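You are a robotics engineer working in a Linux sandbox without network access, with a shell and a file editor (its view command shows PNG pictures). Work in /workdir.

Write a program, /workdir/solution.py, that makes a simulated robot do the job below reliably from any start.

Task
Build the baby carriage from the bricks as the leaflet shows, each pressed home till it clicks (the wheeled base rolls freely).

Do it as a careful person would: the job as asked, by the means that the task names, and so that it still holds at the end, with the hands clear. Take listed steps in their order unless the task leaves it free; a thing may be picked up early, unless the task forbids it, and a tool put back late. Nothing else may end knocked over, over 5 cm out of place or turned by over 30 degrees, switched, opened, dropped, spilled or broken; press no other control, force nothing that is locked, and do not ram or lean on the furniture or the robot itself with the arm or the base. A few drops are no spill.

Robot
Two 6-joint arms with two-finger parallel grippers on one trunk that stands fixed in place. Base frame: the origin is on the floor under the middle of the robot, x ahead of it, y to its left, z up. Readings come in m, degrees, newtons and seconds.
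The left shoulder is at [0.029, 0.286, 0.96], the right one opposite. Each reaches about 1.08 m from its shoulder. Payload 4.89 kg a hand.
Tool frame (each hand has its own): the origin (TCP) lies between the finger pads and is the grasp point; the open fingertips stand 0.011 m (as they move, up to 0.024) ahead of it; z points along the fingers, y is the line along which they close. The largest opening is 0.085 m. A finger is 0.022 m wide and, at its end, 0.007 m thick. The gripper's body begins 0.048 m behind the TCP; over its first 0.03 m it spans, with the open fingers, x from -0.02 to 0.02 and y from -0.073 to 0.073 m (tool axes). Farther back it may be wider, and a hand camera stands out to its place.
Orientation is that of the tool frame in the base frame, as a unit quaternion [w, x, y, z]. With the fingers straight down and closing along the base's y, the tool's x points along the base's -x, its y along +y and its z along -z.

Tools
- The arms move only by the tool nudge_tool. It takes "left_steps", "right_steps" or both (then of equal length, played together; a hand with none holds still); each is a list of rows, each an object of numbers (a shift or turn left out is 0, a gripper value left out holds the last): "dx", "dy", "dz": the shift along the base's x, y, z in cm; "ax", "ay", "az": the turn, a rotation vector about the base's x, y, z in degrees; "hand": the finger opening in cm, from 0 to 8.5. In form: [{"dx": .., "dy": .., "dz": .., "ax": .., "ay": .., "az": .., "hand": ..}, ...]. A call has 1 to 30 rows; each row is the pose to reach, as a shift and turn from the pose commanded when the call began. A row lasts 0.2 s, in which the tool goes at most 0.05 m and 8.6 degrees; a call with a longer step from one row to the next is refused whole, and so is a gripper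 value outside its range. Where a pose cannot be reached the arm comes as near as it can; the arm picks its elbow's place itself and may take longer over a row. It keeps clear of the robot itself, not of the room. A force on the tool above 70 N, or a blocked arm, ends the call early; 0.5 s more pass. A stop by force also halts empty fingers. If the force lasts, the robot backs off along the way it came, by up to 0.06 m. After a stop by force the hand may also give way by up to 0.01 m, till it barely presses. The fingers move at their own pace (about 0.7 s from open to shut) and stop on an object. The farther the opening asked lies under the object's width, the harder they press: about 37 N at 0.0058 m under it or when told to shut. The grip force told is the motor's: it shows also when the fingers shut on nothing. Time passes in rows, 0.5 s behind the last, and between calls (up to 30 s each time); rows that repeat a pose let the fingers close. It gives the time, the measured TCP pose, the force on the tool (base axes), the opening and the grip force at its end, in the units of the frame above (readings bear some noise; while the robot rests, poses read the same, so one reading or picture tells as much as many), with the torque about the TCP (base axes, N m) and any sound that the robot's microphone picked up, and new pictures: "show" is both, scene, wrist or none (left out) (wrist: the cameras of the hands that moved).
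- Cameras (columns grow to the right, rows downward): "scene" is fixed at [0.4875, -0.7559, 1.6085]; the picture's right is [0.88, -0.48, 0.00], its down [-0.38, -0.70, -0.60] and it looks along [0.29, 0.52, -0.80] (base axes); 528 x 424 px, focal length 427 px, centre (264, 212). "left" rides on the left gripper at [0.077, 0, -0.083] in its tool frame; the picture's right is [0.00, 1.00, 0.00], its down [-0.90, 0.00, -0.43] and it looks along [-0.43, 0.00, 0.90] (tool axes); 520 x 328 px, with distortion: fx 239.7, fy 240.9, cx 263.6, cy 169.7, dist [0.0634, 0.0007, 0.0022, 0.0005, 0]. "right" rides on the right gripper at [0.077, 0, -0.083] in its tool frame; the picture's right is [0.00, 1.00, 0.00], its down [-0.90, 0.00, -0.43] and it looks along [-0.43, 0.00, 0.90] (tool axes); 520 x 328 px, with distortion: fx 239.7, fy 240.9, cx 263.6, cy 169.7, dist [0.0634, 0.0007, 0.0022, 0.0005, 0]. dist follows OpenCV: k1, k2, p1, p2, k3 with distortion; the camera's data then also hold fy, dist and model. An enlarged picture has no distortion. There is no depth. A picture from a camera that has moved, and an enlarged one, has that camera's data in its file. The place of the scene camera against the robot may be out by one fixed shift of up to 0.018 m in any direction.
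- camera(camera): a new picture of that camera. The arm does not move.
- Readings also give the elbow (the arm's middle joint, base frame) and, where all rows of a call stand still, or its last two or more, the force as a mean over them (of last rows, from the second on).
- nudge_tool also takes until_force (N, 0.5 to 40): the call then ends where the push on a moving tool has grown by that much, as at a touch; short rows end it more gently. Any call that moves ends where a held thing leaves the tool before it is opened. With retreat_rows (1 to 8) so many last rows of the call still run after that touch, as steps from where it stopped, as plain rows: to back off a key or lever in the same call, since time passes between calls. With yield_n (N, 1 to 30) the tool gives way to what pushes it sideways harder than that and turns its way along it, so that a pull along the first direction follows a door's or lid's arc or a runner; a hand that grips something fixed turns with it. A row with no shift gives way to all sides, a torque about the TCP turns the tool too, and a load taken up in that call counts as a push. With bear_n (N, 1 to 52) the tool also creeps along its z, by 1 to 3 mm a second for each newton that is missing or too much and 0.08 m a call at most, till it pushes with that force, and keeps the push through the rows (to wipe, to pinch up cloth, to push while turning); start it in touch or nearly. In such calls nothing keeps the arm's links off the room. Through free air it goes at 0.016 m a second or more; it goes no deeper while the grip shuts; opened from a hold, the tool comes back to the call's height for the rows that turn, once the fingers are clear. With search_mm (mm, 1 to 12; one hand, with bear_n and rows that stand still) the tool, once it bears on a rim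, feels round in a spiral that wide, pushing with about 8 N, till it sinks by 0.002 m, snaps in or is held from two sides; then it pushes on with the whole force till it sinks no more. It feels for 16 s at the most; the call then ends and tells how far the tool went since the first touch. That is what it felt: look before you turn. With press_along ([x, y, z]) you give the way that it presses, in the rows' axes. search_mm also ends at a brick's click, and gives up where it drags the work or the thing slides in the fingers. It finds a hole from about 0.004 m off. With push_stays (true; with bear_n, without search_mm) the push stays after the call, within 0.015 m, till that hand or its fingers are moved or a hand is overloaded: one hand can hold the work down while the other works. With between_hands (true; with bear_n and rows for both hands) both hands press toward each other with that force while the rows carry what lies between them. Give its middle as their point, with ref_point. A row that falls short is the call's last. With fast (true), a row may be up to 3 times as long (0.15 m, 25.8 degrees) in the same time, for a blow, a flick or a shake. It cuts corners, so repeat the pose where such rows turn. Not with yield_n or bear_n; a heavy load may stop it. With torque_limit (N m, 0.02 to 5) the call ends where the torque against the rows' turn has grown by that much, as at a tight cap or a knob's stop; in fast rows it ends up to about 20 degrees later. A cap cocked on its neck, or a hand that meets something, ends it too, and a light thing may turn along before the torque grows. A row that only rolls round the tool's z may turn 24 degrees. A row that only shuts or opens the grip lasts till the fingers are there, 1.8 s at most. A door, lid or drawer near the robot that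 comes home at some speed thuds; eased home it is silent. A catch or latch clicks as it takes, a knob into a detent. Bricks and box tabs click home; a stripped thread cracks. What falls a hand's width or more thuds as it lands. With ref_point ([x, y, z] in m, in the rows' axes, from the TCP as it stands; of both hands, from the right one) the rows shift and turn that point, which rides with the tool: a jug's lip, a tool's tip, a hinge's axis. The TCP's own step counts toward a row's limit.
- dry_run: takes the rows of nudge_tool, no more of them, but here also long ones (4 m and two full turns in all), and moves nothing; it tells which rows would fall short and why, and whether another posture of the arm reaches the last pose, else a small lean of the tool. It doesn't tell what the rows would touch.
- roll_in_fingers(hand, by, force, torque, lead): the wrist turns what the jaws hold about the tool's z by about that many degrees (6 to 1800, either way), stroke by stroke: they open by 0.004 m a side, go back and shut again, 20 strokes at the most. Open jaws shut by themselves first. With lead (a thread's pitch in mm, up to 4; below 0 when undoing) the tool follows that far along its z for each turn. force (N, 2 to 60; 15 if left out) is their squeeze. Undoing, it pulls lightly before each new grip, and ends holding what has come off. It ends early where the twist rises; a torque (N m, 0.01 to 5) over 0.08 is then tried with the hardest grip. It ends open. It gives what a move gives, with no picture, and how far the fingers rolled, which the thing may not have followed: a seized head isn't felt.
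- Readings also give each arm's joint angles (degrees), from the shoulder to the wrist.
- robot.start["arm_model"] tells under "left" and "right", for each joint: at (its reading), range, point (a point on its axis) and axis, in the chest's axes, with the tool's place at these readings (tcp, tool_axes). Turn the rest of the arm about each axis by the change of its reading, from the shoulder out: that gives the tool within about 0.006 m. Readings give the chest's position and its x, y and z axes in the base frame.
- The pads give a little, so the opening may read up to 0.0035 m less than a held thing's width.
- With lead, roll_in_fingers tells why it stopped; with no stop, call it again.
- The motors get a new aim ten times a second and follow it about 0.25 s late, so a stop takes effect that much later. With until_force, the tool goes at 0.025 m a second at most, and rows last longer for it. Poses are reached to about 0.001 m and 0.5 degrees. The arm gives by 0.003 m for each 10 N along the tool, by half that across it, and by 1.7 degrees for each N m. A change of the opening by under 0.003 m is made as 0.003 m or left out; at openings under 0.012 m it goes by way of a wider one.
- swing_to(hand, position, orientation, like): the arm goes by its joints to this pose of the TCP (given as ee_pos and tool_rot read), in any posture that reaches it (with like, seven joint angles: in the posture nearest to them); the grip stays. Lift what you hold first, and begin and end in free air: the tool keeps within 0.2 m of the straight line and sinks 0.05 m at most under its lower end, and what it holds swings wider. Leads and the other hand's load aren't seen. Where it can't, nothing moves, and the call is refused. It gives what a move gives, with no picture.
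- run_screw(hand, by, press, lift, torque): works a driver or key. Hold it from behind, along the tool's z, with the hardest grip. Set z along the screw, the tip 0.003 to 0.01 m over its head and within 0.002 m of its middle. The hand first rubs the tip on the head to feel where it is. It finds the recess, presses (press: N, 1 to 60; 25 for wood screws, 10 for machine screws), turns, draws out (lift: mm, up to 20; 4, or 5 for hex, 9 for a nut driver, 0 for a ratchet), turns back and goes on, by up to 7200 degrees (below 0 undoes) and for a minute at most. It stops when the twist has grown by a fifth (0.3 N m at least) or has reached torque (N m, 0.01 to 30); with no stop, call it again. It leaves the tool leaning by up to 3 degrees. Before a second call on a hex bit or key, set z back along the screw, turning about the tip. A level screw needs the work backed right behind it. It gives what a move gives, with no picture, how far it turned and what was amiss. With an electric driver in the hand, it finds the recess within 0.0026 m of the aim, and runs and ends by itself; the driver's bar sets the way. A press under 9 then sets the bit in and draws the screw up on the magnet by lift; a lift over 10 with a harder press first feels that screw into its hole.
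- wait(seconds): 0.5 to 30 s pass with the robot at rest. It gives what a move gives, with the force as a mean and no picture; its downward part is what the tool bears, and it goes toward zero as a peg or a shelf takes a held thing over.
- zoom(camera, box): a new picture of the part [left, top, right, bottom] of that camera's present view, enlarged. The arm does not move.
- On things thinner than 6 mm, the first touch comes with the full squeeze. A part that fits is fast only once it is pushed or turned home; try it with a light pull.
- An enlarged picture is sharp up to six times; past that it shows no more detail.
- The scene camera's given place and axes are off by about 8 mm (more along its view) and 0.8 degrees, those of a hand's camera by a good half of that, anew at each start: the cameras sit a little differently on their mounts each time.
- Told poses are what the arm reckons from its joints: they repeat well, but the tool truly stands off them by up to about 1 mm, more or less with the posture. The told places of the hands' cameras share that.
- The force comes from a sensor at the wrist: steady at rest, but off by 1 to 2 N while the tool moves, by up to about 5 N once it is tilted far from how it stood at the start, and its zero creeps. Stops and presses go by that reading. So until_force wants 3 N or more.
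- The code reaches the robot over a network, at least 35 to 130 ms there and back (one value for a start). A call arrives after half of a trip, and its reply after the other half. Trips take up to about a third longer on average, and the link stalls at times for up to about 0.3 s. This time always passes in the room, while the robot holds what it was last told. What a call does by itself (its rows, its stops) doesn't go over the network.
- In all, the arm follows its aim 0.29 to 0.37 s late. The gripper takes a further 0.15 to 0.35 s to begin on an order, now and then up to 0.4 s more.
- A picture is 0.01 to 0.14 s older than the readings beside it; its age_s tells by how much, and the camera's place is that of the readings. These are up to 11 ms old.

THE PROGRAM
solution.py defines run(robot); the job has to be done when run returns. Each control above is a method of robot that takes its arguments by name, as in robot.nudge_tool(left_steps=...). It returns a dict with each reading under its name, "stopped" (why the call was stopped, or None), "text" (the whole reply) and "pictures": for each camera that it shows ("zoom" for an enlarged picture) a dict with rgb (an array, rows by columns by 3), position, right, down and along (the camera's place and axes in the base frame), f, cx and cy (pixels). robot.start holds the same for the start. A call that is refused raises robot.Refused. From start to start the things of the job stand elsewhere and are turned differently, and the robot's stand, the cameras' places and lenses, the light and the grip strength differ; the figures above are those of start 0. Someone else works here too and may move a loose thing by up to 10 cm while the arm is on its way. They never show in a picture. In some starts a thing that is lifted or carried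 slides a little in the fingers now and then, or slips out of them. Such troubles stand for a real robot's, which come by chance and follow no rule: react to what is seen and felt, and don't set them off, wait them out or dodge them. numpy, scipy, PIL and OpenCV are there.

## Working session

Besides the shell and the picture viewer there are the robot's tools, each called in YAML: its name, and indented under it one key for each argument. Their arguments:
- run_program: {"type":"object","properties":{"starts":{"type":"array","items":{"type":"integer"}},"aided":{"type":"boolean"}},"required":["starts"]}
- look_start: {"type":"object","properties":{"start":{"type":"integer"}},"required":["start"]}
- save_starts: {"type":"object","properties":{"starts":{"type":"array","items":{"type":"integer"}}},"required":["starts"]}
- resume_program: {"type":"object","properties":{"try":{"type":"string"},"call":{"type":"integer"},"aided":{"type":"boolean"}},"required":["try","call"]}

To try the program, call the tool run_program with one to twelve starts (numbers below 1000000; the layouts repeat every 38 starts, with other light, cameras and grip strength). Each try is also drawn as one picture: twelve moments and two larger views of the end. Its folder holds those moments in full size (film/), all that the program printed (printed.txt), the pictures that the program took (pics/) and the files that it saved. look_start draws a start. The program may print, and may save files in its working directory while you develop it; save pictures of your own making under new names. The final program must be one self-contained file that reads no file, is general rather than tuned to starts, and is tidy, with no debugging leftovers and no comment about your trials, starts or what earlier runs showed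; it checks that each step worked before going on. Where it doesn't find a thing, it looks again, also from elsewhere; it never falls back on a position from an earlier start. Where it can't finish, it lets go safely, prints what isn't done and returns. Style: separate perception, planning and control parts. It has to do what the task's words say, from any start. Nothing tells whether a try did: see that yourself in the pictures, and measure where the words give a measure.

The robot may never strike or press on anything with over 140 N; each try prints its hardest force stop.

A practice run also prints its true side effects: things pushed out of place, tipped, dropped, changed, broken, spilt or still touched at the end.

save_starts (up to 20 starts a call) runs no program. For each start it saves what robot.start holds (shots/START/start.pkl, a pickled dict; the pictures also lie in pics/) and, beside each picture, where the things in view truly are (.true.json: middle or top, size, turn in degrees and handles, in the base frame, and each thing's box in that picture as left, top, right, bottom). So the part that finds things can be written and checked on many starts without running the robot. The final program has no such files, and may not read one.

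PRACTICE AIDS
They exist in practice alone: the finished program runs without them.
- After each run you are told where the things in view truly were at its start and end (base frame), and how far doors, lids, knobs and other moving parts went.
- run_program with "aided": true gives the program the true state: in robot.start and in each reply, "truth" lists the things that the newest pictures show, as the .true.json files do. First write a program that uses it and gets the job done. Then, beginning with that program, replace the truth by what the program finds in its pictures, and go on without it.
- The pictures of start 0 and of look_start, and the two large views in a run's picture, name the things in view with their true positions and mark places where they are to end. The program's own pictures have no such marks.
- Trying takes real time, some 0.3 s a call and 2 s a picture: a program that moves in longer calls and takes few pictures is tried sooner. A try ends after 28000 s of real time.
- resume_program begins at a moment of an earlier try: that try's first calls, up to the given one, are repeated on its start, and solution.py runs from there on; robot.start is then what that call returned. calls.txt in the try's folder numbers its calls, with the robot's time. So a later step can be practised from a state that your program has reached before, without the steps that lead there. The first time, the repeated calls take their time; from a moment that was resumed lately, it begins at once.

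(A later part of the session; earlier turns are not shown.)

```bash
cd /workdir && cat src/e_reach.py src/f_plan.py
```

```text
# =============================================================================
# Planning: what the arms reach
# =============================================================================

SIDES = {"left": 1, "right": -1}
SHOULDER = np.array([0.06, 0.42, 0.96])
ARM_LENGTH = 0.817
ARM_OFFSET = 0.134
WRIST_LINK = 0.1
WRIST_TO_TOOL = 0.242
WRIST_TURN = 160.0
FINGERS_DOWN = make_pose(turn=(0, 180, 0))


def tool_pose(position, yaw=0.0, tilt=0.0, roll=0.0):
    """The fingers point down, tilted toward the heading `yaw`; the camera rides behind them."""
    pose = make_pose(position)
    pose[:3, :3] = Rotation.from_euler("ZYX", (yaw, -tilt, roll), degrees=True).as_matrix()
    return pose @ FINGERS_DOWN


def tool_angles(tool):
    """The yaw, tilt and roll of a tool pose."""
    return Rotation.from_matrix((tool @ FINGERS_DOWN)[:3, :3]).as_euler("ZYX", degrees=True) * (1, -1, 1)


def backed_off(tool, distance):
    return shifted(tool, -distance * tool[:3, 2])


def arm_plane(side, point):
    """For a wrist at this point: the heading of the arm's plane and the wrist's (out, up) in it."""
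    way = point - SHOULDER * (1, SIDES[side], 1)
    out = np.sqrt(max(way[0] ** 2 + way[1] ** 2 - ARM_OFFSET ** 2, 1e-6))
    yaw = np.degrees(np.arctan2(way[1], way[0]) + SIDES[side] * np.arctan2(ARM_OFFSET, out))
    return yaw, np.array([out, way[2]])


def wrist_joint(side, tool):
    """The heading of the arm's plane, and the (out, up) in it of the joint at the forearm's end."""
    yaw, wrist = arm_plane(side, backed_off(tool, WRIST_TO_TOOL)[:3, 3])
    link = np.array([-tool[2, 2], tool[:3, 2] @ heading(yaw)])
    return yaw, wrist - WRIST_LINK * link / np.linalg.norm(link)


def spare_reach(side, tool):
    """How much farther the arm could stretch than this pose needs."""
    return ARM_LENGTH - float(np.linalg.norm(wrist_joint(side, tool)[1]))


def wrist_turn(side, tool):
    return wrap(np.degrees(np.arctan2(-tool[0, 1], tool[1, 1])) - wrist_joint(side, tool)[0])


def reaches(side, tool, margin=15 * MM):
    return spare_reach(side, tool) > margin and abs(wrist_turn(side, tool)) < WRIST_TURN


def arm_boxes(side, tool, opening):
    """The hand, and one box for the wrist and forearm, in the base frame."""
    yaw, joint = wrist_joint(side, tool)
    across = -SIDES[side] * ARM_OFFSET
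    forearm = Box.between(np.array([joint[0] - 0.35, -0.4 * across, joint[1] - 0.06]),
                          np.array([joint[0] + 0.06, 1.4 * across, joint[1] + 0.06]))
    shoulder = level_pose(*SHOULDER * (1, SIDES[side], 1), yaw)
    return [box.moved(tool) for box in hand_boxes(opening)] + [forearm.moved(shoulder)]


def between(side, start, goal, stride, turn_stride=7.0):
    """Even steps from one tool pose to another, turning the way that the wrist allows."""
    angles = tool_angles(start)
    change = wrap(tool_angles(goal) - angles)
    change[0] += 360 * round((wrist_turn(side, goal) - wrist_turn(side, start) - change[0]) / 360)
    shift = goal[:3, 3] - start[:3, 3]
    count = int(np.ceil(max(np.linalg.norm(shift) / stride, np.linalg.norm(change) / turn_stride, 1e-6)))
    return [tool_pose(start[:3, 3] + share * shift, *(angles + share * change))
            for share in np.arange(1, count + 1) / count]


def viewing_pose(point, yaw, tilt, distance):
    """The tool pose from which the camera has the point in the middle of its picture."""
    tool = tool_pose((0, 0, 0), yaw, tilt)
    return shifted(tool, point - transform(tool, CAMERA_PLACE + distance * CLEAR_SIGHT))


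# =============================================================================
# Planning: grips, places and routes
# =============================================================================

CLUTTER_HEIGHT = BRICK_HEIGHT + STUD_HEIGHT
LOOK_DISTANCE = 75 * MM
PLACING_MARGIN = 25 * MM


class Scene:
    """What is known of the table and the things on it."""

    def __init__(self):
        self.table = 0.74
        self.leaflet = None
        self.base = None
        self.built = []
        self.loose = []
        self.ground = None

    def still_to_build(self):
        return [slot for slot in LEAFLET_STEPS if slot not in self.built]

    def missing(self):
        """The kinds of which the table should hold more than have been found."""
        wanted, found = [slot.kind for slot in self.still_to_build()], [part.kind for part in self.loose]
        short = [kind for kind in dict.fromkeys(wanted) if found.count(kind) < wanted.count(kind)]
        return short + [BASE] * (self.base is None)

    def note(self, part):
        if part.kind is BASE:
            self.base = part.pose
        else:
            self.loose.append(part)

    def forget(self, part):
        if part.kind is BASE:
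            self.base = None
        else:
            self.loose.remove(part)

    def leaflet_boxes(self):
        return [] if self.leaflet is None else [LEAFLET_BOX.moved(self.leaflet)]

    def carriage(self):
        return [] if self.base is None else carriage_boxes(self.base, self.built)

    def obstacles(self, without=None):
        """The boxes of everything but one part."""
        boxes = [box for part in self.loose if part is not without for box in part.boxes] + self.leaflet_boxes()
        return boxes if without and without.kind is BASE else boxes + self.carriage()

    def screens(self):
        """The corners of the things that may hide a loose part or be mistaken for one."""
        screens = [box.corners() for box in self.carriage()]
        return screens if self.leaflet is None else screens + [transform(self.leaflet, LEAFLET_CORNERS)]

    def on_table(self, points):
        """Whether the points lie over the stretch of table that the parts were found on."""
        return bool((points[:, :2] @ self.ground[:, :2].T + self.ground[:, 2] < 0).all())


@dataclass(frozen=True)
class Grip:
    """A way to take a part: `hold` is the tool's pose in the part's frame."""
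    side: str
    part: Part
    hold: np.ndarray
    width: float
    opening: float

    @property
    def tool(self):
        return self.part.pose @ self.hold

    def above(self, distance):
        """The tool pose from which the open fingers come down over the part."""
        across = self.tool[:3, 1]
        up = np.array([0, 0, 1.0]) - across[2] * across
        return shifted(self.tool, distance * up / np.linalg.norm(up))


def hold_of(kind, turn=0, offset=0.0, tilt=0, roll=0):
    """The tool's pose on an upright part, and the width between the pads."""
    width = kind.width if turn % 180 == 0 else kind.length
    lean, side_lean = np.sin(np.radians((tilt, abs(roll))))
    tips = heading(turn) * (offset + 12 * MM * lean)
    tips[2] = kind.tip_height + 11 * MM * lean + (width / 2 + 8 * MM) * side_lean
    return backed_off(tool_pose(tips, turn, tilt, roll), fingertip(width)), width


@functools.cache
def placing_hold(slot):
    """The hold to press a part home: fingers beside the carriage, camera over its middle."""
    if slot.yaw:
        return hold_of(slot.kind)[0]
    return hold_of(slot.kind, 0 if slot.column > 5 else 180, -slot.inward)[0]


def placing_poses(base, slot):
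    turns = (0, 180) if slot.yaw else (0,)
    return [base @ slot.pose @ level_pose(0, 0, 0, turn) @ placing_hold(slot) for turn in turns]


def approach_pose(side, base, slot):
    """A tool pose above and short of the slot, from which the camera sees the slot bare."""
    tools = [tool for tool in placing_poses(base, slot) if reaches(side, tool, 0)] or placing_poses(base, slot)
    tool = shifted(min(tools, key=lambda tool: abs(wrist_turn(side, tool))), (0, 0, CLUTTER_HEIGHT + 10 * MM))
    poses = [shifted(tool, -short * tool[:3, 0]) for short in (36 * MM, 18 * MM)]
    return next((pose for pose in poses if reaches(side, pose)), tool)


def lined_up(kind, pose, goal):
    """Whether a part at this pose would sink onto the studs under the goal."""
    apart = transform(pose, kind.studs - (0, 0, kind.height)) - transform(goal, kind.studs - (0, 0, kind.height))
    return np.linalg.norm(apart[:, :2], axis=1).max() < 0.5 * MM and np.abs(apart[:, 2]).max() < 1 * MM


def pressing_force(slot):
    return max(21.0, 10.0 + 2.7 * studs_under(slot))


def thumb_pose(side, base, slot):
    """The pose in which the shut fingers touch the studs of the part in this slot."""
    top = transform(base @ slot.pose, slot.kind.studs.mean(0)) + (0, 0, STUD_HEIGHT + fingertip(0))
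    top += np.sign(5 - slot.column) * slot.inward * base[:3, 0]
    return max((tool_pose(top, yaw_of(base) + turn) for turn in (0, 180)), key=lambda tool: -abs(wrist_turn(side, tool)))


def holds_well(slot, held, opening):
    """Whether a part that sits like this in the fingers can still be pressed into its slot."""
    tool = inverse(held.pose)
    lowest = min(pad.moved(tool).corners()[:, 2].min() for pad in hand_boxes(opening)[:2])
    floor = -3.5 * MM if slot.bricks_below else STUD_HEIGHT - 0.5 * MM
    return floor < lowest < slot.kind.height - 2 * MM and lean_of(tool) > 170


def can_place(side, base, slot, margin):
    return any(reaches(side, backed_off(tool, 30 * MM), margin) for tool in placing_poses(base, slot))


def can_build(side, base, margin):
    outermost = (LEAFLET_STEPS[0], LEAFLET_STEPS[-4], *LEAFLET_STEPS[-3:])
    return all(can_place(side, base, slot, margin) for slot in outermost)


def near(boxes, point, distance):
    return [box for box in boxes
            if np.linalg.norm((box.pose[:3, 3] - point)[:2]) < distance + np.linalg.norm(box.half)]


def fitted_grip(side, part, hold, width, obstacles, room=1.5 * MM):
    """The grip with the widest opening that has room among the obstacles, or None."""
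    tool = part.pose @ hold
    if not all(reaches(side, pose, 8 * MM) for pose in (tool, shifted(tool, (0, 0, 40 * MM)))):
        return None
    for play in (7 * MM, 4 * MM, 2 * MM):
        opening = min(width + 2 * play, FULL_OPENING)
        boxes = arm_boxes(side, tool, opening)
        if (clearance(boxes[:4], near(obstacles, tool[:3, 3], 0.08)) > room + play / 3
                and clearance(boxes[4:], obstacles) > room + 5 * MM):
            return Grip(side, part, hold, width, opening)
    return None


def placing_grips(side, part, slot, obstacles, room=1.5 * MM):
    """The grips with which this arm could take the part and put it straight into the slot."""
    holds = [level_pose(0, 0, 0, turn) @ placing_hold(slot) for turn in range(0, 360, part.kind.symmetry)]
    grips = [fitted_grip(side, part, hold, part.kind.width, obstacles, room) for hold in holds]
    return [grip for grip in grips if grip]


def moving_grips(part, obstacles):
    """Grips that serve to carry the part elsewhere, the plainest first."""
    kind = part.kind
    turns = (0, 180) if kind.length > 70 * MM or kind.form == "slope" else (0, 90, 180, 270)
    slide = 30 * MM if kind is BASE else max(kind.length / 2 - 20 * MM, 0)
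    offsets = sorted({0, -slide / 2, -slide, slide / 2}, key=abs)
    rolls = (0, -3, 3) if kind.height < BRICK_HEIGHT else (0, -6, 6)
    for roll, tilt, offset in itertools.product(rolls, (0, 12, 22, 32, 40), offsets):
        grips = [fitted_grip(side, part, *hold_of(kind, turn, offset, tilt, roll), obstacles)
                 for side in SIDES for turn in turns if offset == 0 or turn % 180 == 0]
        yield from sorted(filter(None, grips), key=grip_cost)


def grip_cost(grip):
    """Low for a roomy, narrow grip well within the arm's reach and the wrist's turn."""
    return (grip.width / 0.1 - (grip.opening - grip.width) / 0.02 - min(spare_reach(grip.side, grip.tool), 0.1) / 0.1
            + abs(wrist_turn(grip.side, grip.tool)) / 300)


def plan_move(part, goals, scene):
    """A grip and the first of the goal poses to which it can bring the part, or None."""
    obstacles = scene.obstacles(without=part)
    for grip in itertools.islice(moving_grips(part, obstacles), 12):
        for goal in goals:
            if fitted_grip(grip.side, Part(part.kind, goal), grip.hold, grip.width, obstacles):
                return grip, goal
    return None


def inspection_pose(grip, scene):
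    """A tool pose over the part, as near to the grip as may be, from which the camera has it in plain sight."""
    part, obstacles = grip.part, scene.obstacles(without=grip.part)
    yaw, tilt, _ = tool_angles(grip.tool)
    poses = [backed_off(grip.tool, LOOK_DISTANCE + 35 * MM * (part.kind is BASE))]
    poses += [viewing_pose(part.centre, yaw + turn, lean, distance) for distance in (0.19, 0.27)
              for lean in (0, tilt, 25) for turn in (0, 45, -45, 90, -90, 135, -135, 180)]
    solids = [box.planes() for box in obstacles if box.corners()[:, 2].max() > scene.table + 2 * CLUTTER_HEIGHT]
    poses = (pose for pose in poses if reaches(grip.side, pose, 8 * MM)
             and clearance(arm_boxes(grip.side, pose, FULL_OPENING), obstacles) > 10 * MM)
    return next((pose for pose in poses
                 if hidden(part.corners, transform(pose, CAMERA_PLACE), solids).mean() < 0.1), None)


def overshadowed(scene, slot):
    """The loose parts that will be hard to get at once this slot is filled."""
    obstacles = carriage_boxes(scene.base, scene.built + [slot])
    return [part for part in scene.loose if flat_distance(part.pose, scene.base) < 0.2
            and part.kind in [later.kind for later in scene.still_to_build() if later is not slot]
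            and not any(lean_of(grip.tool) > 167 for grip in itertools.islice(moving_grips(part, obstacles), 1))]


def slots_before(kind):
    """The slots that are filled before the last part of this kind is wanted."""
    return LEAFLET_STEPS[:max(index for index, slot in enumerate(LEAFLET_STEPS) if slot.kind is kind)]


def free_spots(part, scene, site, most=40):
    """Poses on the table, nearest first, from which the part can go straight onto a carriage at the site."""
    slot = LEAFLET_STEPS[len(slots_before(part.kind))]
    sides = [side for side in SIDES if can_build(side, site, PLACING_MARGIN)] or list(SIDES)
    obstacles = scene.obstacles(without=part) + carriage_boxes(site, slots_before(part.kind))
    places = itertools.product(np.arange(0.6, 0.95, 0.02), span(0.7, 0.02))
    spots = []
    for x, y in sorted(places, key=lambda place: np.linalg.norm(place - part.centre[:2])):
        close = near(obstacles, np.array([x, y, 0]), 0.1)
        if not any(reaches(side, tool_pose((x, y, scene.table)), 40 * MM) for side in sides):
            continue
        for turn in (0, 30, -30, 60, -60, 90, -90, 135, -135, 180):
            spot = Part(part.kind, level_pose(x, y, scene.table, yaw_of(part.pose) + turn))
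            if (scene.on_table(spot.corners) and clearance(spot.boxes, close) > 22 * MM
                    and any(placing_grips(side, spot, slot, obstacles, 8 * MM) for side in sides)):
                spots.append(spot.pose)
        if len(spots) >= most:
            break
    return spots


def resting_places(grip, origin, scene):
    """Poses on the table at which the hand can set down what it holds: its origin, then others near by."""
    part, obstacles = grip.part, scene.obstacles()

    def fits(pose, room):
        spot = Part(part.kind, pose)
        return (clearance(spot.boxes, near(obstacles, spot.centre, 0.15)) > room
                and fitted_grip(grip.side, spot, grip.hold, grip.width, obstacles, room / 3))

    if lean_of(origin) < 1 and abs(origin[2, 3] - scene.table) < 3 * MM and fits(origin, 8 * MM):
        yield origin
    places = itertools.product(np.arange(0.6, 0.95, 0.04), span(0.7, 0.04))
    places = sorted(places, key=lambda place: np.linalg.norm(place - part.centre[:2]))
    for room, (x, y) in itertools.product((30 * MM, 10 * MM), places):
        poses = [level_pose(x, y, scene.table, yaw_of(part.pose) + turn) for turn in (0, 45, -45, 90, -90)]
        yield from itertools.islice(
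            (pose for pose in poses if scene.on_table(transform(pose, part.kind.corners)) and fits(pose, room)), 1)


def overview_pose(side, point):
    """A tool pose with a wide view of the table about this point."""
    yaw = arm_plane(side, point)[0]
    poses = [viewing_pose(point, yaw, tilt, 0.3) for tilt in (0, 10, 20, 30, 40)]
    return next((pose for pose in poses if reaches(side, pose)), poses[-1])


def in_the_way(site, scene):
    """The loose parts that lie too near a base at this site."""
    boxes = carriage_boxes(site, ())
    return [part for part in scene.loose
            if flat_distance(part.pose, site) < 0.17 and clearance(part.boxes, boxes) < 14 * MM]


def site_cost(site, scene, takers):
    """About how many extra moves it takes to build at this site.  `takers` holds each part's arms."""
    sides = {side for side in SIDES if can_build(side, site, PLACING_MARGIN + 15 * MM)}
    if not sides:
        return np.inf
    blocking = in_the_way(site, scene) if site is not scene.base else []
    local = np.abs(transform(inverse(site), [part.centre for part in scene.loose]))
    overshadowed = (local[:, 0] < 0.11) & (local[:, 1] < 0.075)
    moves = sum(1.0 if part in blocking or not takers[part] & sides else 0.5 * shaded
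                for part, shaded in zip(scene.loose, overshadowed))
    return moves + (2 - len(sides)) + (site is not scene.base) * (1 + 2 * flat_distance(site, scene.base))


def good_sites(scene):
    """Poses for the base to be built on, the best first; its present pose is among them if it will do."""
    takers = {part: {side for side in SIDES if reaches(side, tool_pose(part.centre))} for part in scene.loose}
    sites = [level_pose(x, y, scene.table, yaw) for x in np.arange(0.64, 0.86, 0.02) for y in span(0.24, 0.02)
             for yaw in range(30, 151, 15)]
    sites = [site for site in sites if scene.on_table(transform(site, WHEELS))] + [scene.base]
    costs = [site_cost(site, scene, takers) for site in sites]
    for index in np.argsort(costs)[:np.isfinite(costs).sum()]:
        if sites[index] is scene.base or clearance(carriage_boxes(sites[index], ()), scene.leaflet_boxes()) > 0.06:
            yield sites[index]


def calibration_poses(side, mark):
    """Tool poses that show one part from many sides and distances."""
    yaw = arm_plane(side, mark.centre)[0]
    poses = [viewing_pose(mark.centre, yaw + turn, tilt, distance) for turn, tilt, distance in (
        (-110, 0, 0.18), (-60, 0, 0.30), (-20, 25, 0.18), (0, -12, 0.19), (20, 20, 0.32), (60, 0, 0.26), (110, 0, 0.18))]
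    return [pose for pose in poses if reaches(side, pose)]


def touch_spot(side, scene):
    """A bare place on the table for this arm to feel, as a tool pose at the table's height."""
    obstacles = scene.obstacles()
    places = [np.array([x, SIDES[side] * y, scene.table]) for x in np.arange(0.66, 0.86, 0.02)
              for y in np.arange(-0.04, 0.4, 0.02)]
    tools = [tool_pose(place) for place in places if scene.on_table(place[None]) and reaches(side, tool_pose(place), 0.05)]
    return max(tools, default=None, key=lambda tool: clearance(
        arm_boxes(side, backed_off(tool, fingertip(0)), 20 * MM)[:6], obstacles))


def route(side, start, goal, opening, load, scene):
    """Waypoints that take the tool up, across and down to the goal, clear of everything, or None.

    `load` is the list of boxes, in the tool frame, of what the hand holds.
    """
    obstacles = scene.obstacles()
    depth = max(-box.moved(shifted(pose, -pose[:3, 3])).corners()[:, 2].min()
                for pose in (start, goal) for box in hand_boxes(opening) + load)
    floor = scene.table + CLUTTER_HEIGHT + 12 * MM + depth

    def clear(first, second):
        return all(spare_reach(side, tool) > 4 * MM
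                   and clearance(arm_boxes(side, tool, opening) + [box.moved(tool) for box in load],
                                 near(obstacles, tool[:3, 3], 0.45)) > 8 * MM
                   for tool in between(side, first, second, 20 * MM, 10.0))

    for rise, pull in sorted(itertools.product(np.arange(0, 0.25, 0.03), (0, 0.06, 0.12)), key=sum):
        ends = [shifted(pose, (0, 0, max(floor + rise - pose[2, 3], 0))) for pose in (start, goal)]
        inward = [shifted(pose, -pull * heading(arm_plane(side, pose[:3, 3])[0])) for pose in ends]
        waypoints = [ends[0], *inward, ends[1]]
        if all(clear(first, second) for first, second in zip(waypoints, waypoints[1:])):
            return waypoints + [goal]
    return None
```

```bash
cd /workdir && cat src/g_arm.py src/h_job.py
```

```text
# =============================================================================
# Control: one arm
# =============================================================================

ROWS_PER_CALL = 22
STRIDE = 30 * MM
ARM_STIFFNESS = 1100.0  # newtons per metre, at its softest


class Arm:
    """One arm with its hand and camera.  `aim` is the commanded pose, `pose` the measured one."""

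    def __init__(self, robot, side):
        self.robot, self.side = robot, side
        self.lens = robot.start["pictures"][side]
        self.mount = np.eye(4)
        self.clicks = 0
        self._read(robot.start)
        self.aim = self.pose

    def _read(self, reply):
        w, x, y, z = reply[self.side + "_tool_rot"]
        self.pose = make_pose(reply[self.side + "_ee_pos"], Rotation.from_quat((x, y, z, w)).as_rotvec(degrees=True))
        self.opening = reply[self.side + "_gripper_width"]
        self.force = np.array(reply[self.side + "_contact_force"])
        self.stopped = reply["stopped"]
        self.clicks += "click" in str(reply.get("heard"))

    def _row(self, pose, opening):
        values = np.r_[100 * (pose[:3, 3] - self.aim[:3, 3]), turn_of(pose @ inverse(self.aim))]
        row = dict(zip(("dx", "dy", "dz", "ax", "ay", "az"), values.tolist()))
        return row if opening is None else {**row, "hand": 100 * float(opening)}

    def _aim_after(self, rows):
        """The pose that the robot holds as commanded once it has played these rows, or some of them."""
        def off(pose):
            return np.linalg.norm(pose[:3, 3] - self.pose[:3, 3])

        if not self.stopped:
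            return self.pose if off(rows[-1]) > 2 * MM and np.linalg.norm(self.force) < 2.5 else rows[-1]
        if "row's line" not in self.stopped:
            return self.pose
        return min((pose for start, end in zip([self.aim] + rows, rows)
                    for pose in between(self.side, start, end, 0.2 * MM)), key=off)

    def play(self, poses, opening=None, **options):
        """Runs through these poses, one a row.  Tells whether it got to the end."""
        for first in range(0, len(poses), ROWS_PER_CALL):
            batch = poses[first:first + ROWS_PER_CALL]
            rows = [self._row(pose, opening) for pose in batch]
            self._read(self.robot.nudge_tool(**{self.side + "_steps": rows}, **options))
            self.aim = self._aim_after(batch)
            if self.stopped:
                return False
        return True

    def follow(self, waypoints, opening=None, stride=STRIDE, **options):
        """Goes straight from waypoint to waypoint, pausing at each so as not to cut the corner."""
        poses = [self.aim]
        for goal in waypoints:
            if not np.allclose(goal, poses[-1], atol=1e-5):
                poses += between(self.side, poses[-1], goal, stride) + [goal, goal]
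        return self.play(poses[1:-2] or poses, opening, **options)

    def rise(self, height, **options):
        return self.follow([shifted(self.aim, (0, 0, height))], **options)

    def sink(self, depth, force, stride=1 * MM):
        """Lowers the tool till it pushes with this force; tells whether it came to that."""
        return not self.rise(-depth, stride=stride, until_force=force)

    def set_fingers(self, opening):
        for _ in range(2):
            self.play([self.aim], opening)
            if abs(self.opening - opening) < 1.5 * MM:
                return

    def zoom(self, box):
        reply = self.robot.zoom(camera=self.side, box=[int(edge) for edge in box])
        return View(reply["pictures"]["zoom"], self.pose, self.opening, self.mount)

    def look(self, points, least_width=130):
        """An enlarged picture that takes in these points."""
        local = transform(inverse(self.pose @ CAMERA), points)
        pixels = (self.lens["cx"], self.lens["cy"]) + self.lens["f"] * local[:, :2] / np.maximum(local[:, 2:], 0.02)
        size = np.array(self.lens["rgb"].shape[1::-1])
        low, high = np.clip(pixels.min(0), 0, size), np.clip(pixels.max(0), 0, size)
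        half = size / 2 * min(1.0, max(((high - low) / size).max(), least_width / size[0]))
        middle = np.clip((low + high) / 2, half, size - half)
        return self.zoom(np.r_[middle - half, middle + half])


# =============================================================================
# Control: the job
# =============================================================================

PARKED = (0.62, 0.5, 1.0)
SURVEY_ROWS = ((0.67, 0), (0.81, 0), (0.88, 15))
SURVEY_BOXES = ((0, 0, 325, 205), (195, 0, 520, 205))
WORK_BOX = (80, 36, 440, 263)
TOUCH_FORCE = 4.0
HARD_PRESS = 45.0
SURVEY_SHIFTS = (0.0, -0.1, 0.1)
ATTEMPTS = 8
LOOSE_KINDS = tuple(dict.fromkeys(slot.kind for slot in LEAFLET_STEPS))


class Trouble(Exception):
    """A step did not work out; it may after a fresh look."""


class Builder:
    def __init__(self, robot):
        self.arms = {side: Arm(robot, side) for side in SIDES}
        self.scene = Scene()
        self.origin = None  # where that part came from
        self.focus = None  # the place on the table that the work last dealt with
        self.working = None
        self.held = None  # the part in the working hand, posed in the tool frame

    # --- moving about ---------------------------------------------------------

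    def use(self, side):
        """The arm of this side, once the other is out of its way."""
        if self.working and self.working.side != side:
            self.park()
        self.working = self.arms[side]
        return self.working

    def park(self):
        self.travel(tool_pose(np.multiply(PARKED, (1, SIDES[self.working.side], 1))))
        self.working = None

    def travel(self, goal, opening=None):
        arm = self.working
        load = self.held.boxes if self.held else []
        waypoints = route(arm.side, arm.aim, goal, max(arm.opening, opening or 0), load, self.scene)
        if waypoints is None:
            raise Trouble("no clear way for the arm")
        if not arm.follow(waypoints, opening):
            self.focus = (arm.pose[:3, 3] + 0.06 * (waypoints[0] - arm.pose)[:3, 3]
                          / max(flat_distance(waypoints[0], arm.pose), 0.06))
            self.check_grip()
            raise Trouble(arm.stopped)

    # --- getting to know the scene --------------------------------------------

    def survey(self, shift=0.0):
        """Pictures of the whole table, by side."""
        views = {}
        for side in SIDES:
            arm, views[side] = self.use(side), []
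            for x, tilt in SURVEY_ROWS:
                self.travel(tool_pose((x - abs(shift) / 3, SIDES[side] * (0.33 + shift), 1.05), 0, tilt), FULL_OPENING)
                views[side] += [arm.zoom(box) for box in SURVEY_BOXES]
        return views

    def calibrate(self, side, views):
        """Finds how the hand's camera sits from one brick seen from many sides; returns the sightings."""
        arm, scene = self.use(side), self.scene
        marks = best_readings([part for view in views[:4] for part in sight_parts(
            view, (BLUE, YELLOW, GREEN_4, RED), scene.table, scene.screens(), height_known=False)])
        marks.sort(key=lambda part: -min(spare_reach(side, tool_pose(part.centre)), 0.12) - part.evidence / 4000)
        for mark in marks[:3]:
            sightings = []
            for pose in calibration_poses(side, mark):
                self.travel(pose)
                view = arm.look(mark.boxes[0].grown(25 * MM).corners())
                part = same_part(mark, sight_parts(view, [mark.kind], mark.pose[2, 3], height_known=False), 25 * MM)
                if part:
                    sightings.append((view, part.pose))
            while len(sightings) >= 5:
                mount, pose, misfits = solve_mount(mark.kind, sightings)
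                if misfits.max() < 2 * MM:
                    arm.mount, scene.table = mount, pose[2, 3]
                    return mark.kind, sightings
                del sightings[misfits.argmax()]
        raise Trouble("the camera could not be checked")

    def feel_table(self, side):
        arm = self.use(side)
        spot = touch_spot(side, self.scene)
        self.travel(backed_off(spot, fingertip(0) + 40 * MM), 20 * MM)
        arm.follow([backed_off(spot, fingertip(0) + 10 * MM)], until_force=TOUCH_FORCE)
        touched = arm.sink(20 * MM, TOUCH_FORCE)
        height = arm.pose[2, 3] - fingertip(arm.opening)
        arm.rise(40 * MM)
        return height if touched and abs(height - self.scene.table) < 8 * MM else None

    def map_scene(self, views):
        scene = self.scene
        for side in SIDES:
            for view in views[side]:
                view.mount = self.arms[side].mount
        views = [view for side in SIDES for view in views[side]]
        if not scene.built:
            scene.base = None
            bases = best_readings([part for view in views
                                   for part in sight_parts(view, [BASE], scene.table, scene.screens())])
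            if not bases:
                raise Trouble("the base is not to be seen")
            scene.base = bases[0].pose
        wanted = [slot.kind for slot in scene.still_to_build()]
        readings = best_readings([part for view in views for part in sight_loose(view, scene)])
        scene.loose = [part for kind in set(wanted)
                       for part in [part for part in readings if part.kind is kind][:wanted.count(kind)]]
        if scene.ground is None:
            corners = np.vstack([part.corners for part in scene.loose] + [transform(scene.base, WHEELS)])
            scene.ground = ConvexHull(corners[:, :2]).equations

    def get_ready(self):
        scene = self.scene
        views = self.survey()
        far_views = [view for side in SIDES for view in views[side][-2:]]
        scene.leaflet = find_leaflet(far_views, scene.table)
        sightings = {side: self.calibrate(side, views[side]) for side in reversed(SIDES)}
        self.map_scene(views)
        heights = []
        for side in SIDES:
            height = self.feel_table(side)
            if height is not None:
                self.arms[side].mount = solve_mount(*sightings[side], height)[0]
                heights.append(height)
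        scene.table = float(np.mean(heights)) if heights else scene.table
        scene.base[2, 3] = scene.table
        for part in scene.loose:
            part.pose[2, 3] = scene.table
        scene.leaflet = find_leaflet(far_views, scene.table)

    def look_around(self, point):
        """Looks down on a point of the table from well above and notes what stands about it."""
        arm, scene = self.working, self.scene
        point = np.r_[point[:2], scene.table]
        self.travel(overview_pose(arm.side, point), None if self.held else FULL_OPENING)
        view = arm.look(point + np.array(level_shifts(0.13, 0.13)))
        held = [box.grown(5 * MM).moved(arm.pose) for box in (self.held.boxes if self.held else [])]
        if scene.built and view.inside(view.project(scene.base[:3, 3]), 30):
            base = search_carriage(view, scene.built, scene.base, [box.planes() for box in held])
            if base is not None:
                scene.base = level_pose(*base[:2, 3], scene.table, yaw_of(base))
        update_loose(view, scene, [box.corners() for box in held])

    def take_stock(self):
        """Looks over the table from one place after another till everything is accounted for."""
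        for shift in SURVEY_SHIFTS:
            if not self.scene.missing():
                return
            print("looking for:", ", ".join(kind.name for kind in self.scene.missing()))
            self.map_scene(self.survey(shift))

    # --- handling parts -------------------------------------------------------

    def look_closely(self, grip):
        """Looks at the part from above the grip and returns the grip, corrected."""
        arm, scene, part = self.use(grip.side), self.scene, grip.part
        pose = inspection_pose(grip, scene)
        if pose is None:
            raise Trouble(f"no clear sight of the {part.kind.name}")
        self.focus = part.centre
        self.travel(pose, FULL_OPENING)
        view = arm.look(part.boxes[0].grown(np.array([35, 45, 0]) * MM).corners())
        if part.kind is BASE:
            seen = same_part(part, best_readings(sight_parts(view, [BASE], scene.table))[:1], 12 * MM)
            scene.base = seen and seen.pose
        update_loose(view, scene)
        if part.kind is not BASE:
            seen = same_part(part, scene.loose, 12 * MM)
        if seen is None or seen is part:
            raise Trouble(f"the {part.kind.name} is not where it was")
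        grip = fitted_grip(grip.side, seen, grip.hold, grip.width, scene.obstacles(without=seen), room=0.5 * MM)
        if grip is None:
            raise Trouble(f"no room to take the {part.kind.name}")
        return grip

    def take(self, grip):
        arm, kind = self.working, grip.part.kind
        arm.set_fingers(grip.opening)
        self.travel(grip.above(35 * MM))
        arrived = arm.follow([grip.tool], until_force=TOUCH_FORCE + 2)
        if arrived:
            arm.set_fingers(0)
        self.scene.forget(grip.part)
        if not arrived or abs(arm.opening - grip.width) > 1.5 * MM:
            arm.set_fingers(grip.opening)
            arm.follow([grip.above(40 * MM)])
            raise Trouble(f"the fingers did not close on the {kind.name}")
        self.held = Part(kind, inverse(arm.pose) @ grip.part.pose)
        self.held.pose[1, 3] -= self.held.centre[1]
        self.origin = grip.part.pose
        arm.rise(40 * MM)
        self.check_grip()

    def check_grip(self):
        """Notices when the held part has slipped out."""
        if self.held and self.working.opening < 3 * MM:
            kind, self.held = self.held.kind, None
            raise Trouble(f"the {kind.name} slipped out of the fingers")

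    def check_held(self, view):
        pose = find_held(view, self.held.kind, view.tool @ self.held.pose)
        if pose is None:
            raise Trouble(f"the {self.held.kind.name} is not in the fingers as it should be")
        self.held.pose = inverse(view.tool) @ pose

    def let_go(self):
        arm = self.working
        arm.set_fingers(min(arm.opening + 10 * MM, FULL_OPENING))
        self.held = None
        arm.rise(35 * MM)

    def put_down(self, goal):
        """Sets the held part down on the table; tells whether the place was free."""
        arm, kind = self.working, self.held.kind
        self.travel(shifted(goal @ inverse(self.held.pose), (0, 0, 35 * MM)))
        with contextlib.suppress(Trouble):
            self.check_held(arm.zoom(WORK_BOX))
        self.focus = goal[:3, 3]
        arm.follow([shifted(goal @ inverse(self.held.pose), (0, 0, 4 * MM))], until_force=TOUCH_FORCE + 2)
        self.check_grip()
        if arm.stopped:
            arm.rise(30 * MM)
            return False
        arm.sink(12 * MM, TOUCH_FORCE)
        self.let_go()
        self.scene.note(Part(kind, goal))
        return True

    def free_hand(self):
        """Sets down whatever the working hand still holds, if possible where it came from."""
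        arm, scene = self.working, self.scene
        if not self.held:
            return
        part = Part(self.held.kind, arm.pose @ self.held.pose)
        grip = Grip(arm.side, part, inverse(self.held.pose), arm.opening, arm.opening)
        for goal in itertools.islice(resting_places(grip, self.origin, scene), 4):
            if self.put_down(goal):
                return
        raise Trouble(f"no place to set down the {part.kind.name}")

    def move(self, part, goals):
        plan = plan_move(part, goals, self.scene)
        if plan is None:
            raise Trouble(f"no way to move the {part.kind.name}")
        print(f"moving the {part.kind.name}")
        self.take(self.look_closely(plan[0]))
        if not self.put_down(plan[1]):
            self.free_hand()
            self.focus = plan[1][:3, 3]
            raise Trouble(f"something lies where the {part.kind.name} was to go")

    def prepare_site(self):
        scene = self.scene
        site = next(good_sites(scene))
        if site is scene.base:
            return
        while in_the_way(site, scene):
            part = in_the_way(site, scene)[0]
            self.move(part, free_spots(part, scene, site))
        self.use(max(SIDES, key=lambda side: spare_reach(side, tool_pose(site[:3, 3]))))
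        self.look_around(site[:3, 3])
        if in_the_way(site, scene):
            raise Trouble("something new lies on the building site")
        self.move(Part(BASE, scene.base), [site, site @ level_pose(0, 0, 0, 180)])
        if abs(wrap(yaw_of(scene.base) - yaw_of(site))) > 90:
            scene.base = scene.base @ level_pose(0, 0, 0, 180)

    # --- building -------------------------------------------------------------

    def fetch(self, slot):
        scene = self.scene
        for _ in range(4):
            parts = [part for part in scene.loose if part.kind is slot.kind]
            if not parts:
                raise Trouble(f"the {slot.kind.name} is not to be seen")
            sides = [side for side in SIDES if can_place(side, scene.base, slot, PLACING_MARGIN)]
            grips = [grip for part in parts for side in sides
                     for grip in placing_grips(side, part, slot, scene.obstacles(without=part))]
            if grips:
                return self.take(self.look_closely(min(grips, key=grip_cost)))
            self.move(parts[0], free_spots(parts[0], scene, scene.base))
        raise Trouble(f"no way to take the {slot.kind.name}")

    def sight_work(self, slot, slack):
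        """From one picture, the held part's pose and the pose that it has in its slot."""
        arm, scene = self.working, self.scene
        view = arm.zoom(WORK_BOX)
        self.check_held(view)
        held = view.tool @ self.held.pose
        base = find_carriage(view, scene.built, scene.base, slack, slot.kind.wireframe.moved(held).solids)
        if base is None:
            raise Trouble("the carriage is not where it was")
        scene.base = level_pose(*base[:2, 3], scene.table, yaw_of(base))
        return held, nearest_turn(slot.kind, base @ slot.pose, held)

    def check_hold(self, slot):
        if not holds_well(slot, self.held, self.working.opening):
            raise Trouble(f"the {slot.kind.name} has slid in the fingers")

    def approach(self, slot):
        """Brings the held part to just over its slot, looking at the bare slot on the way."""
        arm, scene = self.working, self.scene
        aside = 2 * MM * sum(np.sign(slot.column - other.column) for other in scene.built if slot.abuts(other))
        self.travel(approach_pose(arm.side, scene.base, slot))
        self.focus = scene.base[:3, 3]
        held, seat = self.sight_work(slot, PITCH / 2)
        self.check_hold(slot)
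        tool = shifted(seat, (0, 0, STUD_HEIGHT + 3 * MM) + aside * scene.base[:3, 0]) @ inverse(self.held.pose)
        if not (arm.follow([shifted(tool, (0, 0, arm.aim[2, 3] - tool[2, 3]))])
                and arm.follow([tool], until_force=TOUCH_FORCE + 1)):
            raise Trouble(f"the {slot.kind.name} met something on its way down")

    def line_up(self, slot):
        """Sets the held part right over its studs, by sight."""
        arm = self.working
        for _ in range(5):
            held, seat = self.sight_work(slot, 4 * MM)
            self.check_hold(slot)
            goal = shifted(seat, (0, 0, STUD_HEIGHT + 1.2 * MM))
            if lined_up(slot.kind, held, goal):
                return
            tool = goal @ inverse(self.held.pose)
            for _ in range(5):
                if not arm.follow([tool], stride=8 * MM):
                    raise Trouble(arm.stopped)
                if lined_up(slot.kind, arm.pose @ self.held.pose, goal):
                    return
                tool = shifted(tool, (goal - arm.pose @ self.held.pose)[:3, 3] / 2)

    def press(self, force):
        """Presses down with this force and eases off again; tells whether something clicked."""
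        arm = self.working
        clicks = arm.clicks
        if not arm.sink(6 * MM + force / ARM_STIFFNESS, force, stride=2 * MM):
            arm.rise(arm.pose[2, 3] - arm.aim[2, 3])
        return arm.clicks > clicks

    def offset_from_seat(self, slot):
        """The held part's pose in the frame of its slot, by sight, or None."""
        try:
            held, seat = self.sight_work(slot, 4 * MM)
        except Trouble:
            return None
        return inverse(seat) @ held

    def press_home(self, slot):
        """Presses the held part into its slot and lets go of it; tells whether it clicked."""
        arm = self.working
        for attempt in range(5):
            self.line_up(slot)
            clicked = self.press(pressing_force(slot) + 2 * attempt)
            if not clicked:
                offset = self.offset_from_seat(slot)
                if offset is not None and (offset[2, 3] < STUD_HEIGHT - 1 * MM or np.hypot(*offset[:2, 3]) < 0.4 * MM):
                    clicked = self.press(HARD_PRESS)
            if not clicked:
                arm.rise(4 * MM)
                self.check_grip()
                offset = self.offset_from_seat(slot)
                if offset is not None and offset[2, 3] > STUD_HEIGHT + 1 * MM:
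                    continue
                arm.sink(8 * MM, TOUCH_FORCE + 4)
            self.let_go()
            return clicked
        raise Trouble(f"the {slot.kind.name} does not go onto its studs")

    def thumb_home(self, slot):
        """Presses on a part that sticks part way in its slot, with the shut fingertips."""
        arm = self.working
        tool = thumb_pose(arm.side, self.scene.base, slot)
        arm.follow([shifted(tool, (0, 0, 25 * MM))])
        arm.set_fingers(0)
        arm.follow([shifted(tool, (0, 0, 5 * MM))], until_force=TOUCH_FORCE)
        clicked = self.press(HARD_PRESS)
        arm.rise(35 * MM)
        return clicked

    def shows_in_place(self, slot):
        """Whether the hand's camera shows the part of this slot on the carriage."""
        arm, scene = self.working, self.scene
        built = scene.built + [slot]
        view = arm.zoom(WORK_BOX)
        base = find_carriage(view, built, scene.base, 5 * MM)
        return base is not None and slot_agreement(view, built, slot, base) > LEAST_AGREEMENT

    def make_room(self, slot):
        """Moves away the parts that the carriage is about to grow over."""
        scene = self.scene
        for _ in range(len(overshadowed(scene, slot))):
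            for part in overshadowed(scene, slot):
                spots = free_spots(part, scene, scene.base)
                if plan_move(part, spots, scene):
                    self.move(part, spots)
                    break

    def add(self, slot):
        self.make_room(slot)
        self.fetch(slot)
        self.approach(slot)
        clicked = self.press_home(slot) or self.thumb_home(slot)
        if not (self.shows_in_place(slot) or clicked):
            raise Trouble(f"the {slot.kind.name} is not in its slot")
        self.scene.built.append(slot)

    def recover(self, thorough):
        if self.working:
            if self.working.opening < 3 * MM:
                self.held = None
            if not (self.held and self.held.kind is BASE):
                self.look_around(self.focus)
            self.free_hand()
        if thorough:
            self.map_scene(self.survey())
        self.take_stock()

    def persist(self, step, *arguments):
        """Does a step; after any trouble it looks again and starts the step anew."""
        for attempt in range(ATTEMPTS):
            try:
                if attempt:
                    self.recover(thorough=attempt % 3 == 0)
                return step(*arguments)
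            except Trouble as trouble:
                print("trouble:", trouble)
        raise Trouble("too many tries")

    def build(self):
        self.get_ready()
        self.take_stock()
        self.persist(self.prepare_site)
        for slot in LEAFLET_STEPS:
            self.persist(self.add, slot)
        self.park()
```

```bash
cd /workdir && cat dev/wrap.py dev/rep.py dev/ed.py dev/util.py dev/build.py; ls runs | tail -30; nproc; free -g
```

```text
import pickle, traceback, builtins, time
np.set_printoptions(precision=2,suppress=True,linewidth=220)
NOW=[0.0,0]; VIEWS=[]; BB=[None]
def LOG(*a):
    with open('log.txt','a') as f: builtins.print('%6.1f #%d v%d'%(*NOW,len(VIEWS)-1),*a,file=f)
print=LOG
class Spy:
    def __init__(s,robot): s.robot=robot; s.start=robot.start; s.Refused=robot.Refused; s.truth=robot.start.get('truth')
    def __getattr__(s,name):
        def call(**k):
            r=getattr(s.robot,name)(**k); NOW[0]=r.get('t',NOW[0]); NOW[1]+=1; s.last=r
            if r.get('truth'): s.truth=r['truth']
            if name=='nudge_tool':
                h='left' if 'left_steps' in k else 'right'
                odd=[l[:110] for l in r['text'].split('\n') if not l.startswith(('left_','right_','chest','t:','left joints','right joints'))]
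                with open('moves.txt','a') as f: builtins.print('%6.1f #%d'%tuple(NOW),h[0],len(k[h+'_steps']),np.array(list(k[h+'_steps'][-1].values())),{a:b for a,b in k.items() if 'steps' not in a} or '',r[h+'_ee_pos'],'F',r[h+'_contact_force'],'w',r[h+'_gripper_width'],r[h+'_finger_force'],odd or '',file=f)
            return r
        return call
def p6(T): return np.r_[T[:3,3]*1000,turn_of(T)]
def _snap(b):
    sc=b.scene; c=lambda T: None if T is None else T.copy()
    return dict(table=sc.table,leaflet=c(sc.leaflet),base=c(sc.base),built=[LEAFLET_STEPS.index(s) for s in sc.built],loose=[(p.kind.name,p.pose.copy()) for p in sc.loose],ground=sc.ground,held=b.held and (b.held.kind.name,b.held.pose.copy()))
_zoom=Arm.zoom
def _z(self,box):
    v=_zoom(self,box)
    VIEWS.append(dict(call=NOW[1],side=self.side,f=v.focal,cx=v.centre[0]+.5,cy=v.centre[1]+.5,told=v.told,tool=v.tool,opening=v.opening,mount=v.mount,scene=_snap(BB[0]),truth=self.robot.truth))
    return v
Arm.zoom=_z
_sw=Builder.sight_work
def _sight(self,slot,slack):
    held,seat=_sw(self,slot,slack); self.dev_seat=seat
    if VERBOSE: LOG('    sight',slot.kind.name,p6(inverse(seat)@held),'held',p6(self.held.pose@placing_hold(slot))[[0,2,4]],'base',self.scene.base[:2,3]*1000,'%.1f'%yaw_of(self.scene.base))
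    return held,seat
Builder.sight_work=_sight
_press=Builder.press
def _pr(self,force):
    arm=self.working
    if not self.held:
        ok=_press(self,force); LOG('  thumb',ok); return ok
    seat=self.dev_seat; e=p6(inverse(seat)@arm.pose@self.held.pose)
    ok=_press(self,force)
    LOG('  press',arm.side[0],self.held.kind.name,force,'OK' if ok else 'FAIL',e,'low',p6(inverse(seat)@arm.pose@self.held.pose)[:3],'stop',bool(arm.stopped))
    return ok
Builder.press=_pr
_ofs=Builder.offset_from_seat
def _o(self,slot):
    r=_ofs(self,slot); LOG('     offset',None if r is None else p6(r),'held',p6(self.held.pose@placing_hold(slot))[[0,2,4]]); return r
Builder.offset_from_seat=_o
_sip=Builder.shows_in_place
def _s(self,slot):
    r=_sip(self,slot)
    if not r: LOG('  NOT SHOWN',slot.kind.name)
    return r
Builder.shows_in_place=_s
VERBOSE=False
def run(robot):
    b=BB[0]=Builder(Spy(robot))
    try: main(b)
    except Exception: LOG(traceback.format_exc())
    LOG('built %d cpu %.0f'%(len(b.scene.built),time.process_time()))
    pickle.dump(dict(views=VIEWS,mounts={s:a.mount for s,a in b.arms.items()},scene=_snap(b)),open('data.pkl','wb'))
def main(b): b.build()
import sys,glob,re
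for a in sys.argv[1:]:
    for d in sorted(glob.glob(f'/workdir/runs/{a}*')):
        try: L=open(d+'/log.txt').read().split('\n')
        except Exception as e: print(d,e); continue
        ok=sum(' OK ' in l for l in L); fail=sum(' FAIL ' in l for l in L)
        print('==',d.split('/')[-1],'ok',ok,'fail',fail)
        tb=False
        for l in L:
            if 'Traceback' in l: tb=True
            if not l.strip() or ' OK ' in l or ' FAIL ' in l or l.strip().startswith(('~','^')): continue
            if tb and l.startswith('    '): continue
            if tb and 'File' in l: print('      ',re.sub(r'.*line ','',l)); continue
            print('  ',l.replace('stopped in row','row').replace('; the commanded pose is now the measured one','')[:150])
def sub(p,a,b,n=1):
    s=open(p).read(); assert s.count(a)>=1,(p,a); open(p,'w').write(s.replace(a,b) if n==0 else s.replace(a,b,n))
def between(p,a,b,new):
    s=open(p).read(); i=s.index(a); j=s.index(b,i) if b else len(s); open(p,'w').write(s[:i]+new+s[j:])
A,B,C,D,E_,F,G,H=['/workdir/src/'+n for n in 'a_head.py b_model.py c_fit.py d_find.py e_reach.py f_plan.py g_arm.py h_job.py'.split()]
import pickle,sys,cv2,numpy as np,time
sys.path.insert(0,'/workdir/dev')
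from sol import *
from sheet import sheet
np.set_printoptions(precision=3,suppress=True,linewidth=200)
def tool_of(pos,q):
    T=np.eye(4); T[:3,:3]=Rotation.from_quat([q[1],q[2],q[3],q[0]]).as_matrix(); T[:3,3]=pos; return T
def mkview(e,mount=None): return View(e['pic'],tool_of(e['pos'],e['rot']),e['width'],np.eye(4) if mount is None else mount)
def draw(v,items,z=2,crop=False):
    im=cv2.resize(v.rgb[...,::-1],None,fx=z,fy=z,interpolation=cv2.INTER_CUBIC); allp=[]
    for it in items:
        fr,pose=it[:2]; col=it[2] if len(it)>2 else (255,0,255)
        P=(v.project(transform(pose,fr.points))+0.5)*z-0.5; allp.append(P)
        for p in P: cv2.circle(im,(int(p[0]*16),int(p[1]*16)),14,col,-1,cv2.LINE_AA,4)
    if crop:
        P=np.vstack(allp); c=(P.min(0)+P.max(0))/2; h=max((P.max(0)-P.min(0)))/2+15
        im=cv2.getRectSubPix(im,(int(2*h),int(2*h)),(float(c[0]),float(c[1])))
    return im
NAMES={'grey wheeled base':BASE,'red two-by-two brick':RED,'orange round brick':ORANGE,'white two-by-six building plate':WHITE,'blue two-by-four brick':BLUE,'light blue two-by-two brick':SKY,'yellow two-by-four brick':YELLOW,'pink two-by-two building plate':PINK,'light green two-by-four brick':GREEN_4,'light green two-by-three brick':GREEN_3,'light green two-by-two sloped brick':SLOPE_2,'light green two-by-three sloped brick':SLOPE_3,'black two-by-four brick':BLACK}
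def unslim(d,mount=None):
    T=d['told']
    return View(dict(rgb=d['rgb'],f=d['f'],cx=d['cx'],cy=d['cy'],right=T[:3,0],down=T[:3,1],along=T[:3,2],position=T[:3,3]),d['tool'],d['opening'],np.eye(4) if mount is None else mount)
import json
def truth_scene(i):
    th={}
    for c in ('scene','left','right'):
        for t in json.load(open(f'/workdir/shots/{i}/pics/000_{c}.true.json'))['things']: th[(t['name'],tuple(t['centre']))]=t
    sc=Scene()
    for t in th.values():
        k=NAMES[t['name']]; p=level_pose(*t['centre'][:2],0.74,t['yaw'])
        if k is BASE: sc.base=p
        else: sc.loose.append(Part(k,p))
    return sc
import glob
KINDS={k.name:k for k in NAMES.values()}
def scene_of(d):
    sc=Scene(); sc.table=d['table']; sc.leaflet=d['leaflet']; sc.base=d['base']; sc.built=[LEAFLET_STEPS[i] for i in d['built']]; sc.loose=[Part(KINDS[n],p) for n,p in d['loose']]; sc.ground=d['ground']; return sc
class Run:
    def __init__(s,name):
        s.dir=glob.glob(f'/workdir/runs/{name}*')[0]; s.D=pickle.load(open(s.dir+'/data.pkl','rb')); s.V=s.D['views']
        s.pics=sorted(glob.glob(s.dir+'/pics/*_zoom.png'),key=lambda f:int(f.split('/')[-1].split('_')[0]))[-len(s.V):]
    def view(s,k,final_mount=False):
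        d=dict(s.V[k]); d['rgb']=cv2.imread(s.pics[k])[...,::-1]
        return unslim(d,s.D['mounts'][d['side']] if final_mount else d['mount'])
    def scene(s,k): return scene_of(s.V[k]['scene'])
    def held(s,k):
        h=s.V[k]['scene']['held']; return h and Part(KINDS[h[0]],h[1])
import glob,sys
src=''.join(open(f).read() for f in sorted(glob.glob('/workdir/src/*.py')))
src=src.rstrip('\n')+'\n'
open('/workdir/dev/sol.py','w').write(src)
if len(sys.argv)>1:
    extra=''.join('\n\n'+open(f).read() for f in sys.argv[1:] if f!='final')
    open('/workdir/solution.py','w').write(src+extra)
009_start37
010_start37
011_start10
011_start13
011_start14
011_start2
011_start35
011_start8
012_start37
013_start0
013_start11
013_start3
013_start4
013_start5
013_start6
013_start7
013_start9
014_start13
015_start13
016_start13
017_start38
017_start42
017_start44
017_start48
018_start38
018_start39
018_start40
018_start42
018_start44
018_start48
2
               total        used        free      shared  buff/cache   available
Mem:               3           0           3           0           0           3
Swap:              0           0           0
```

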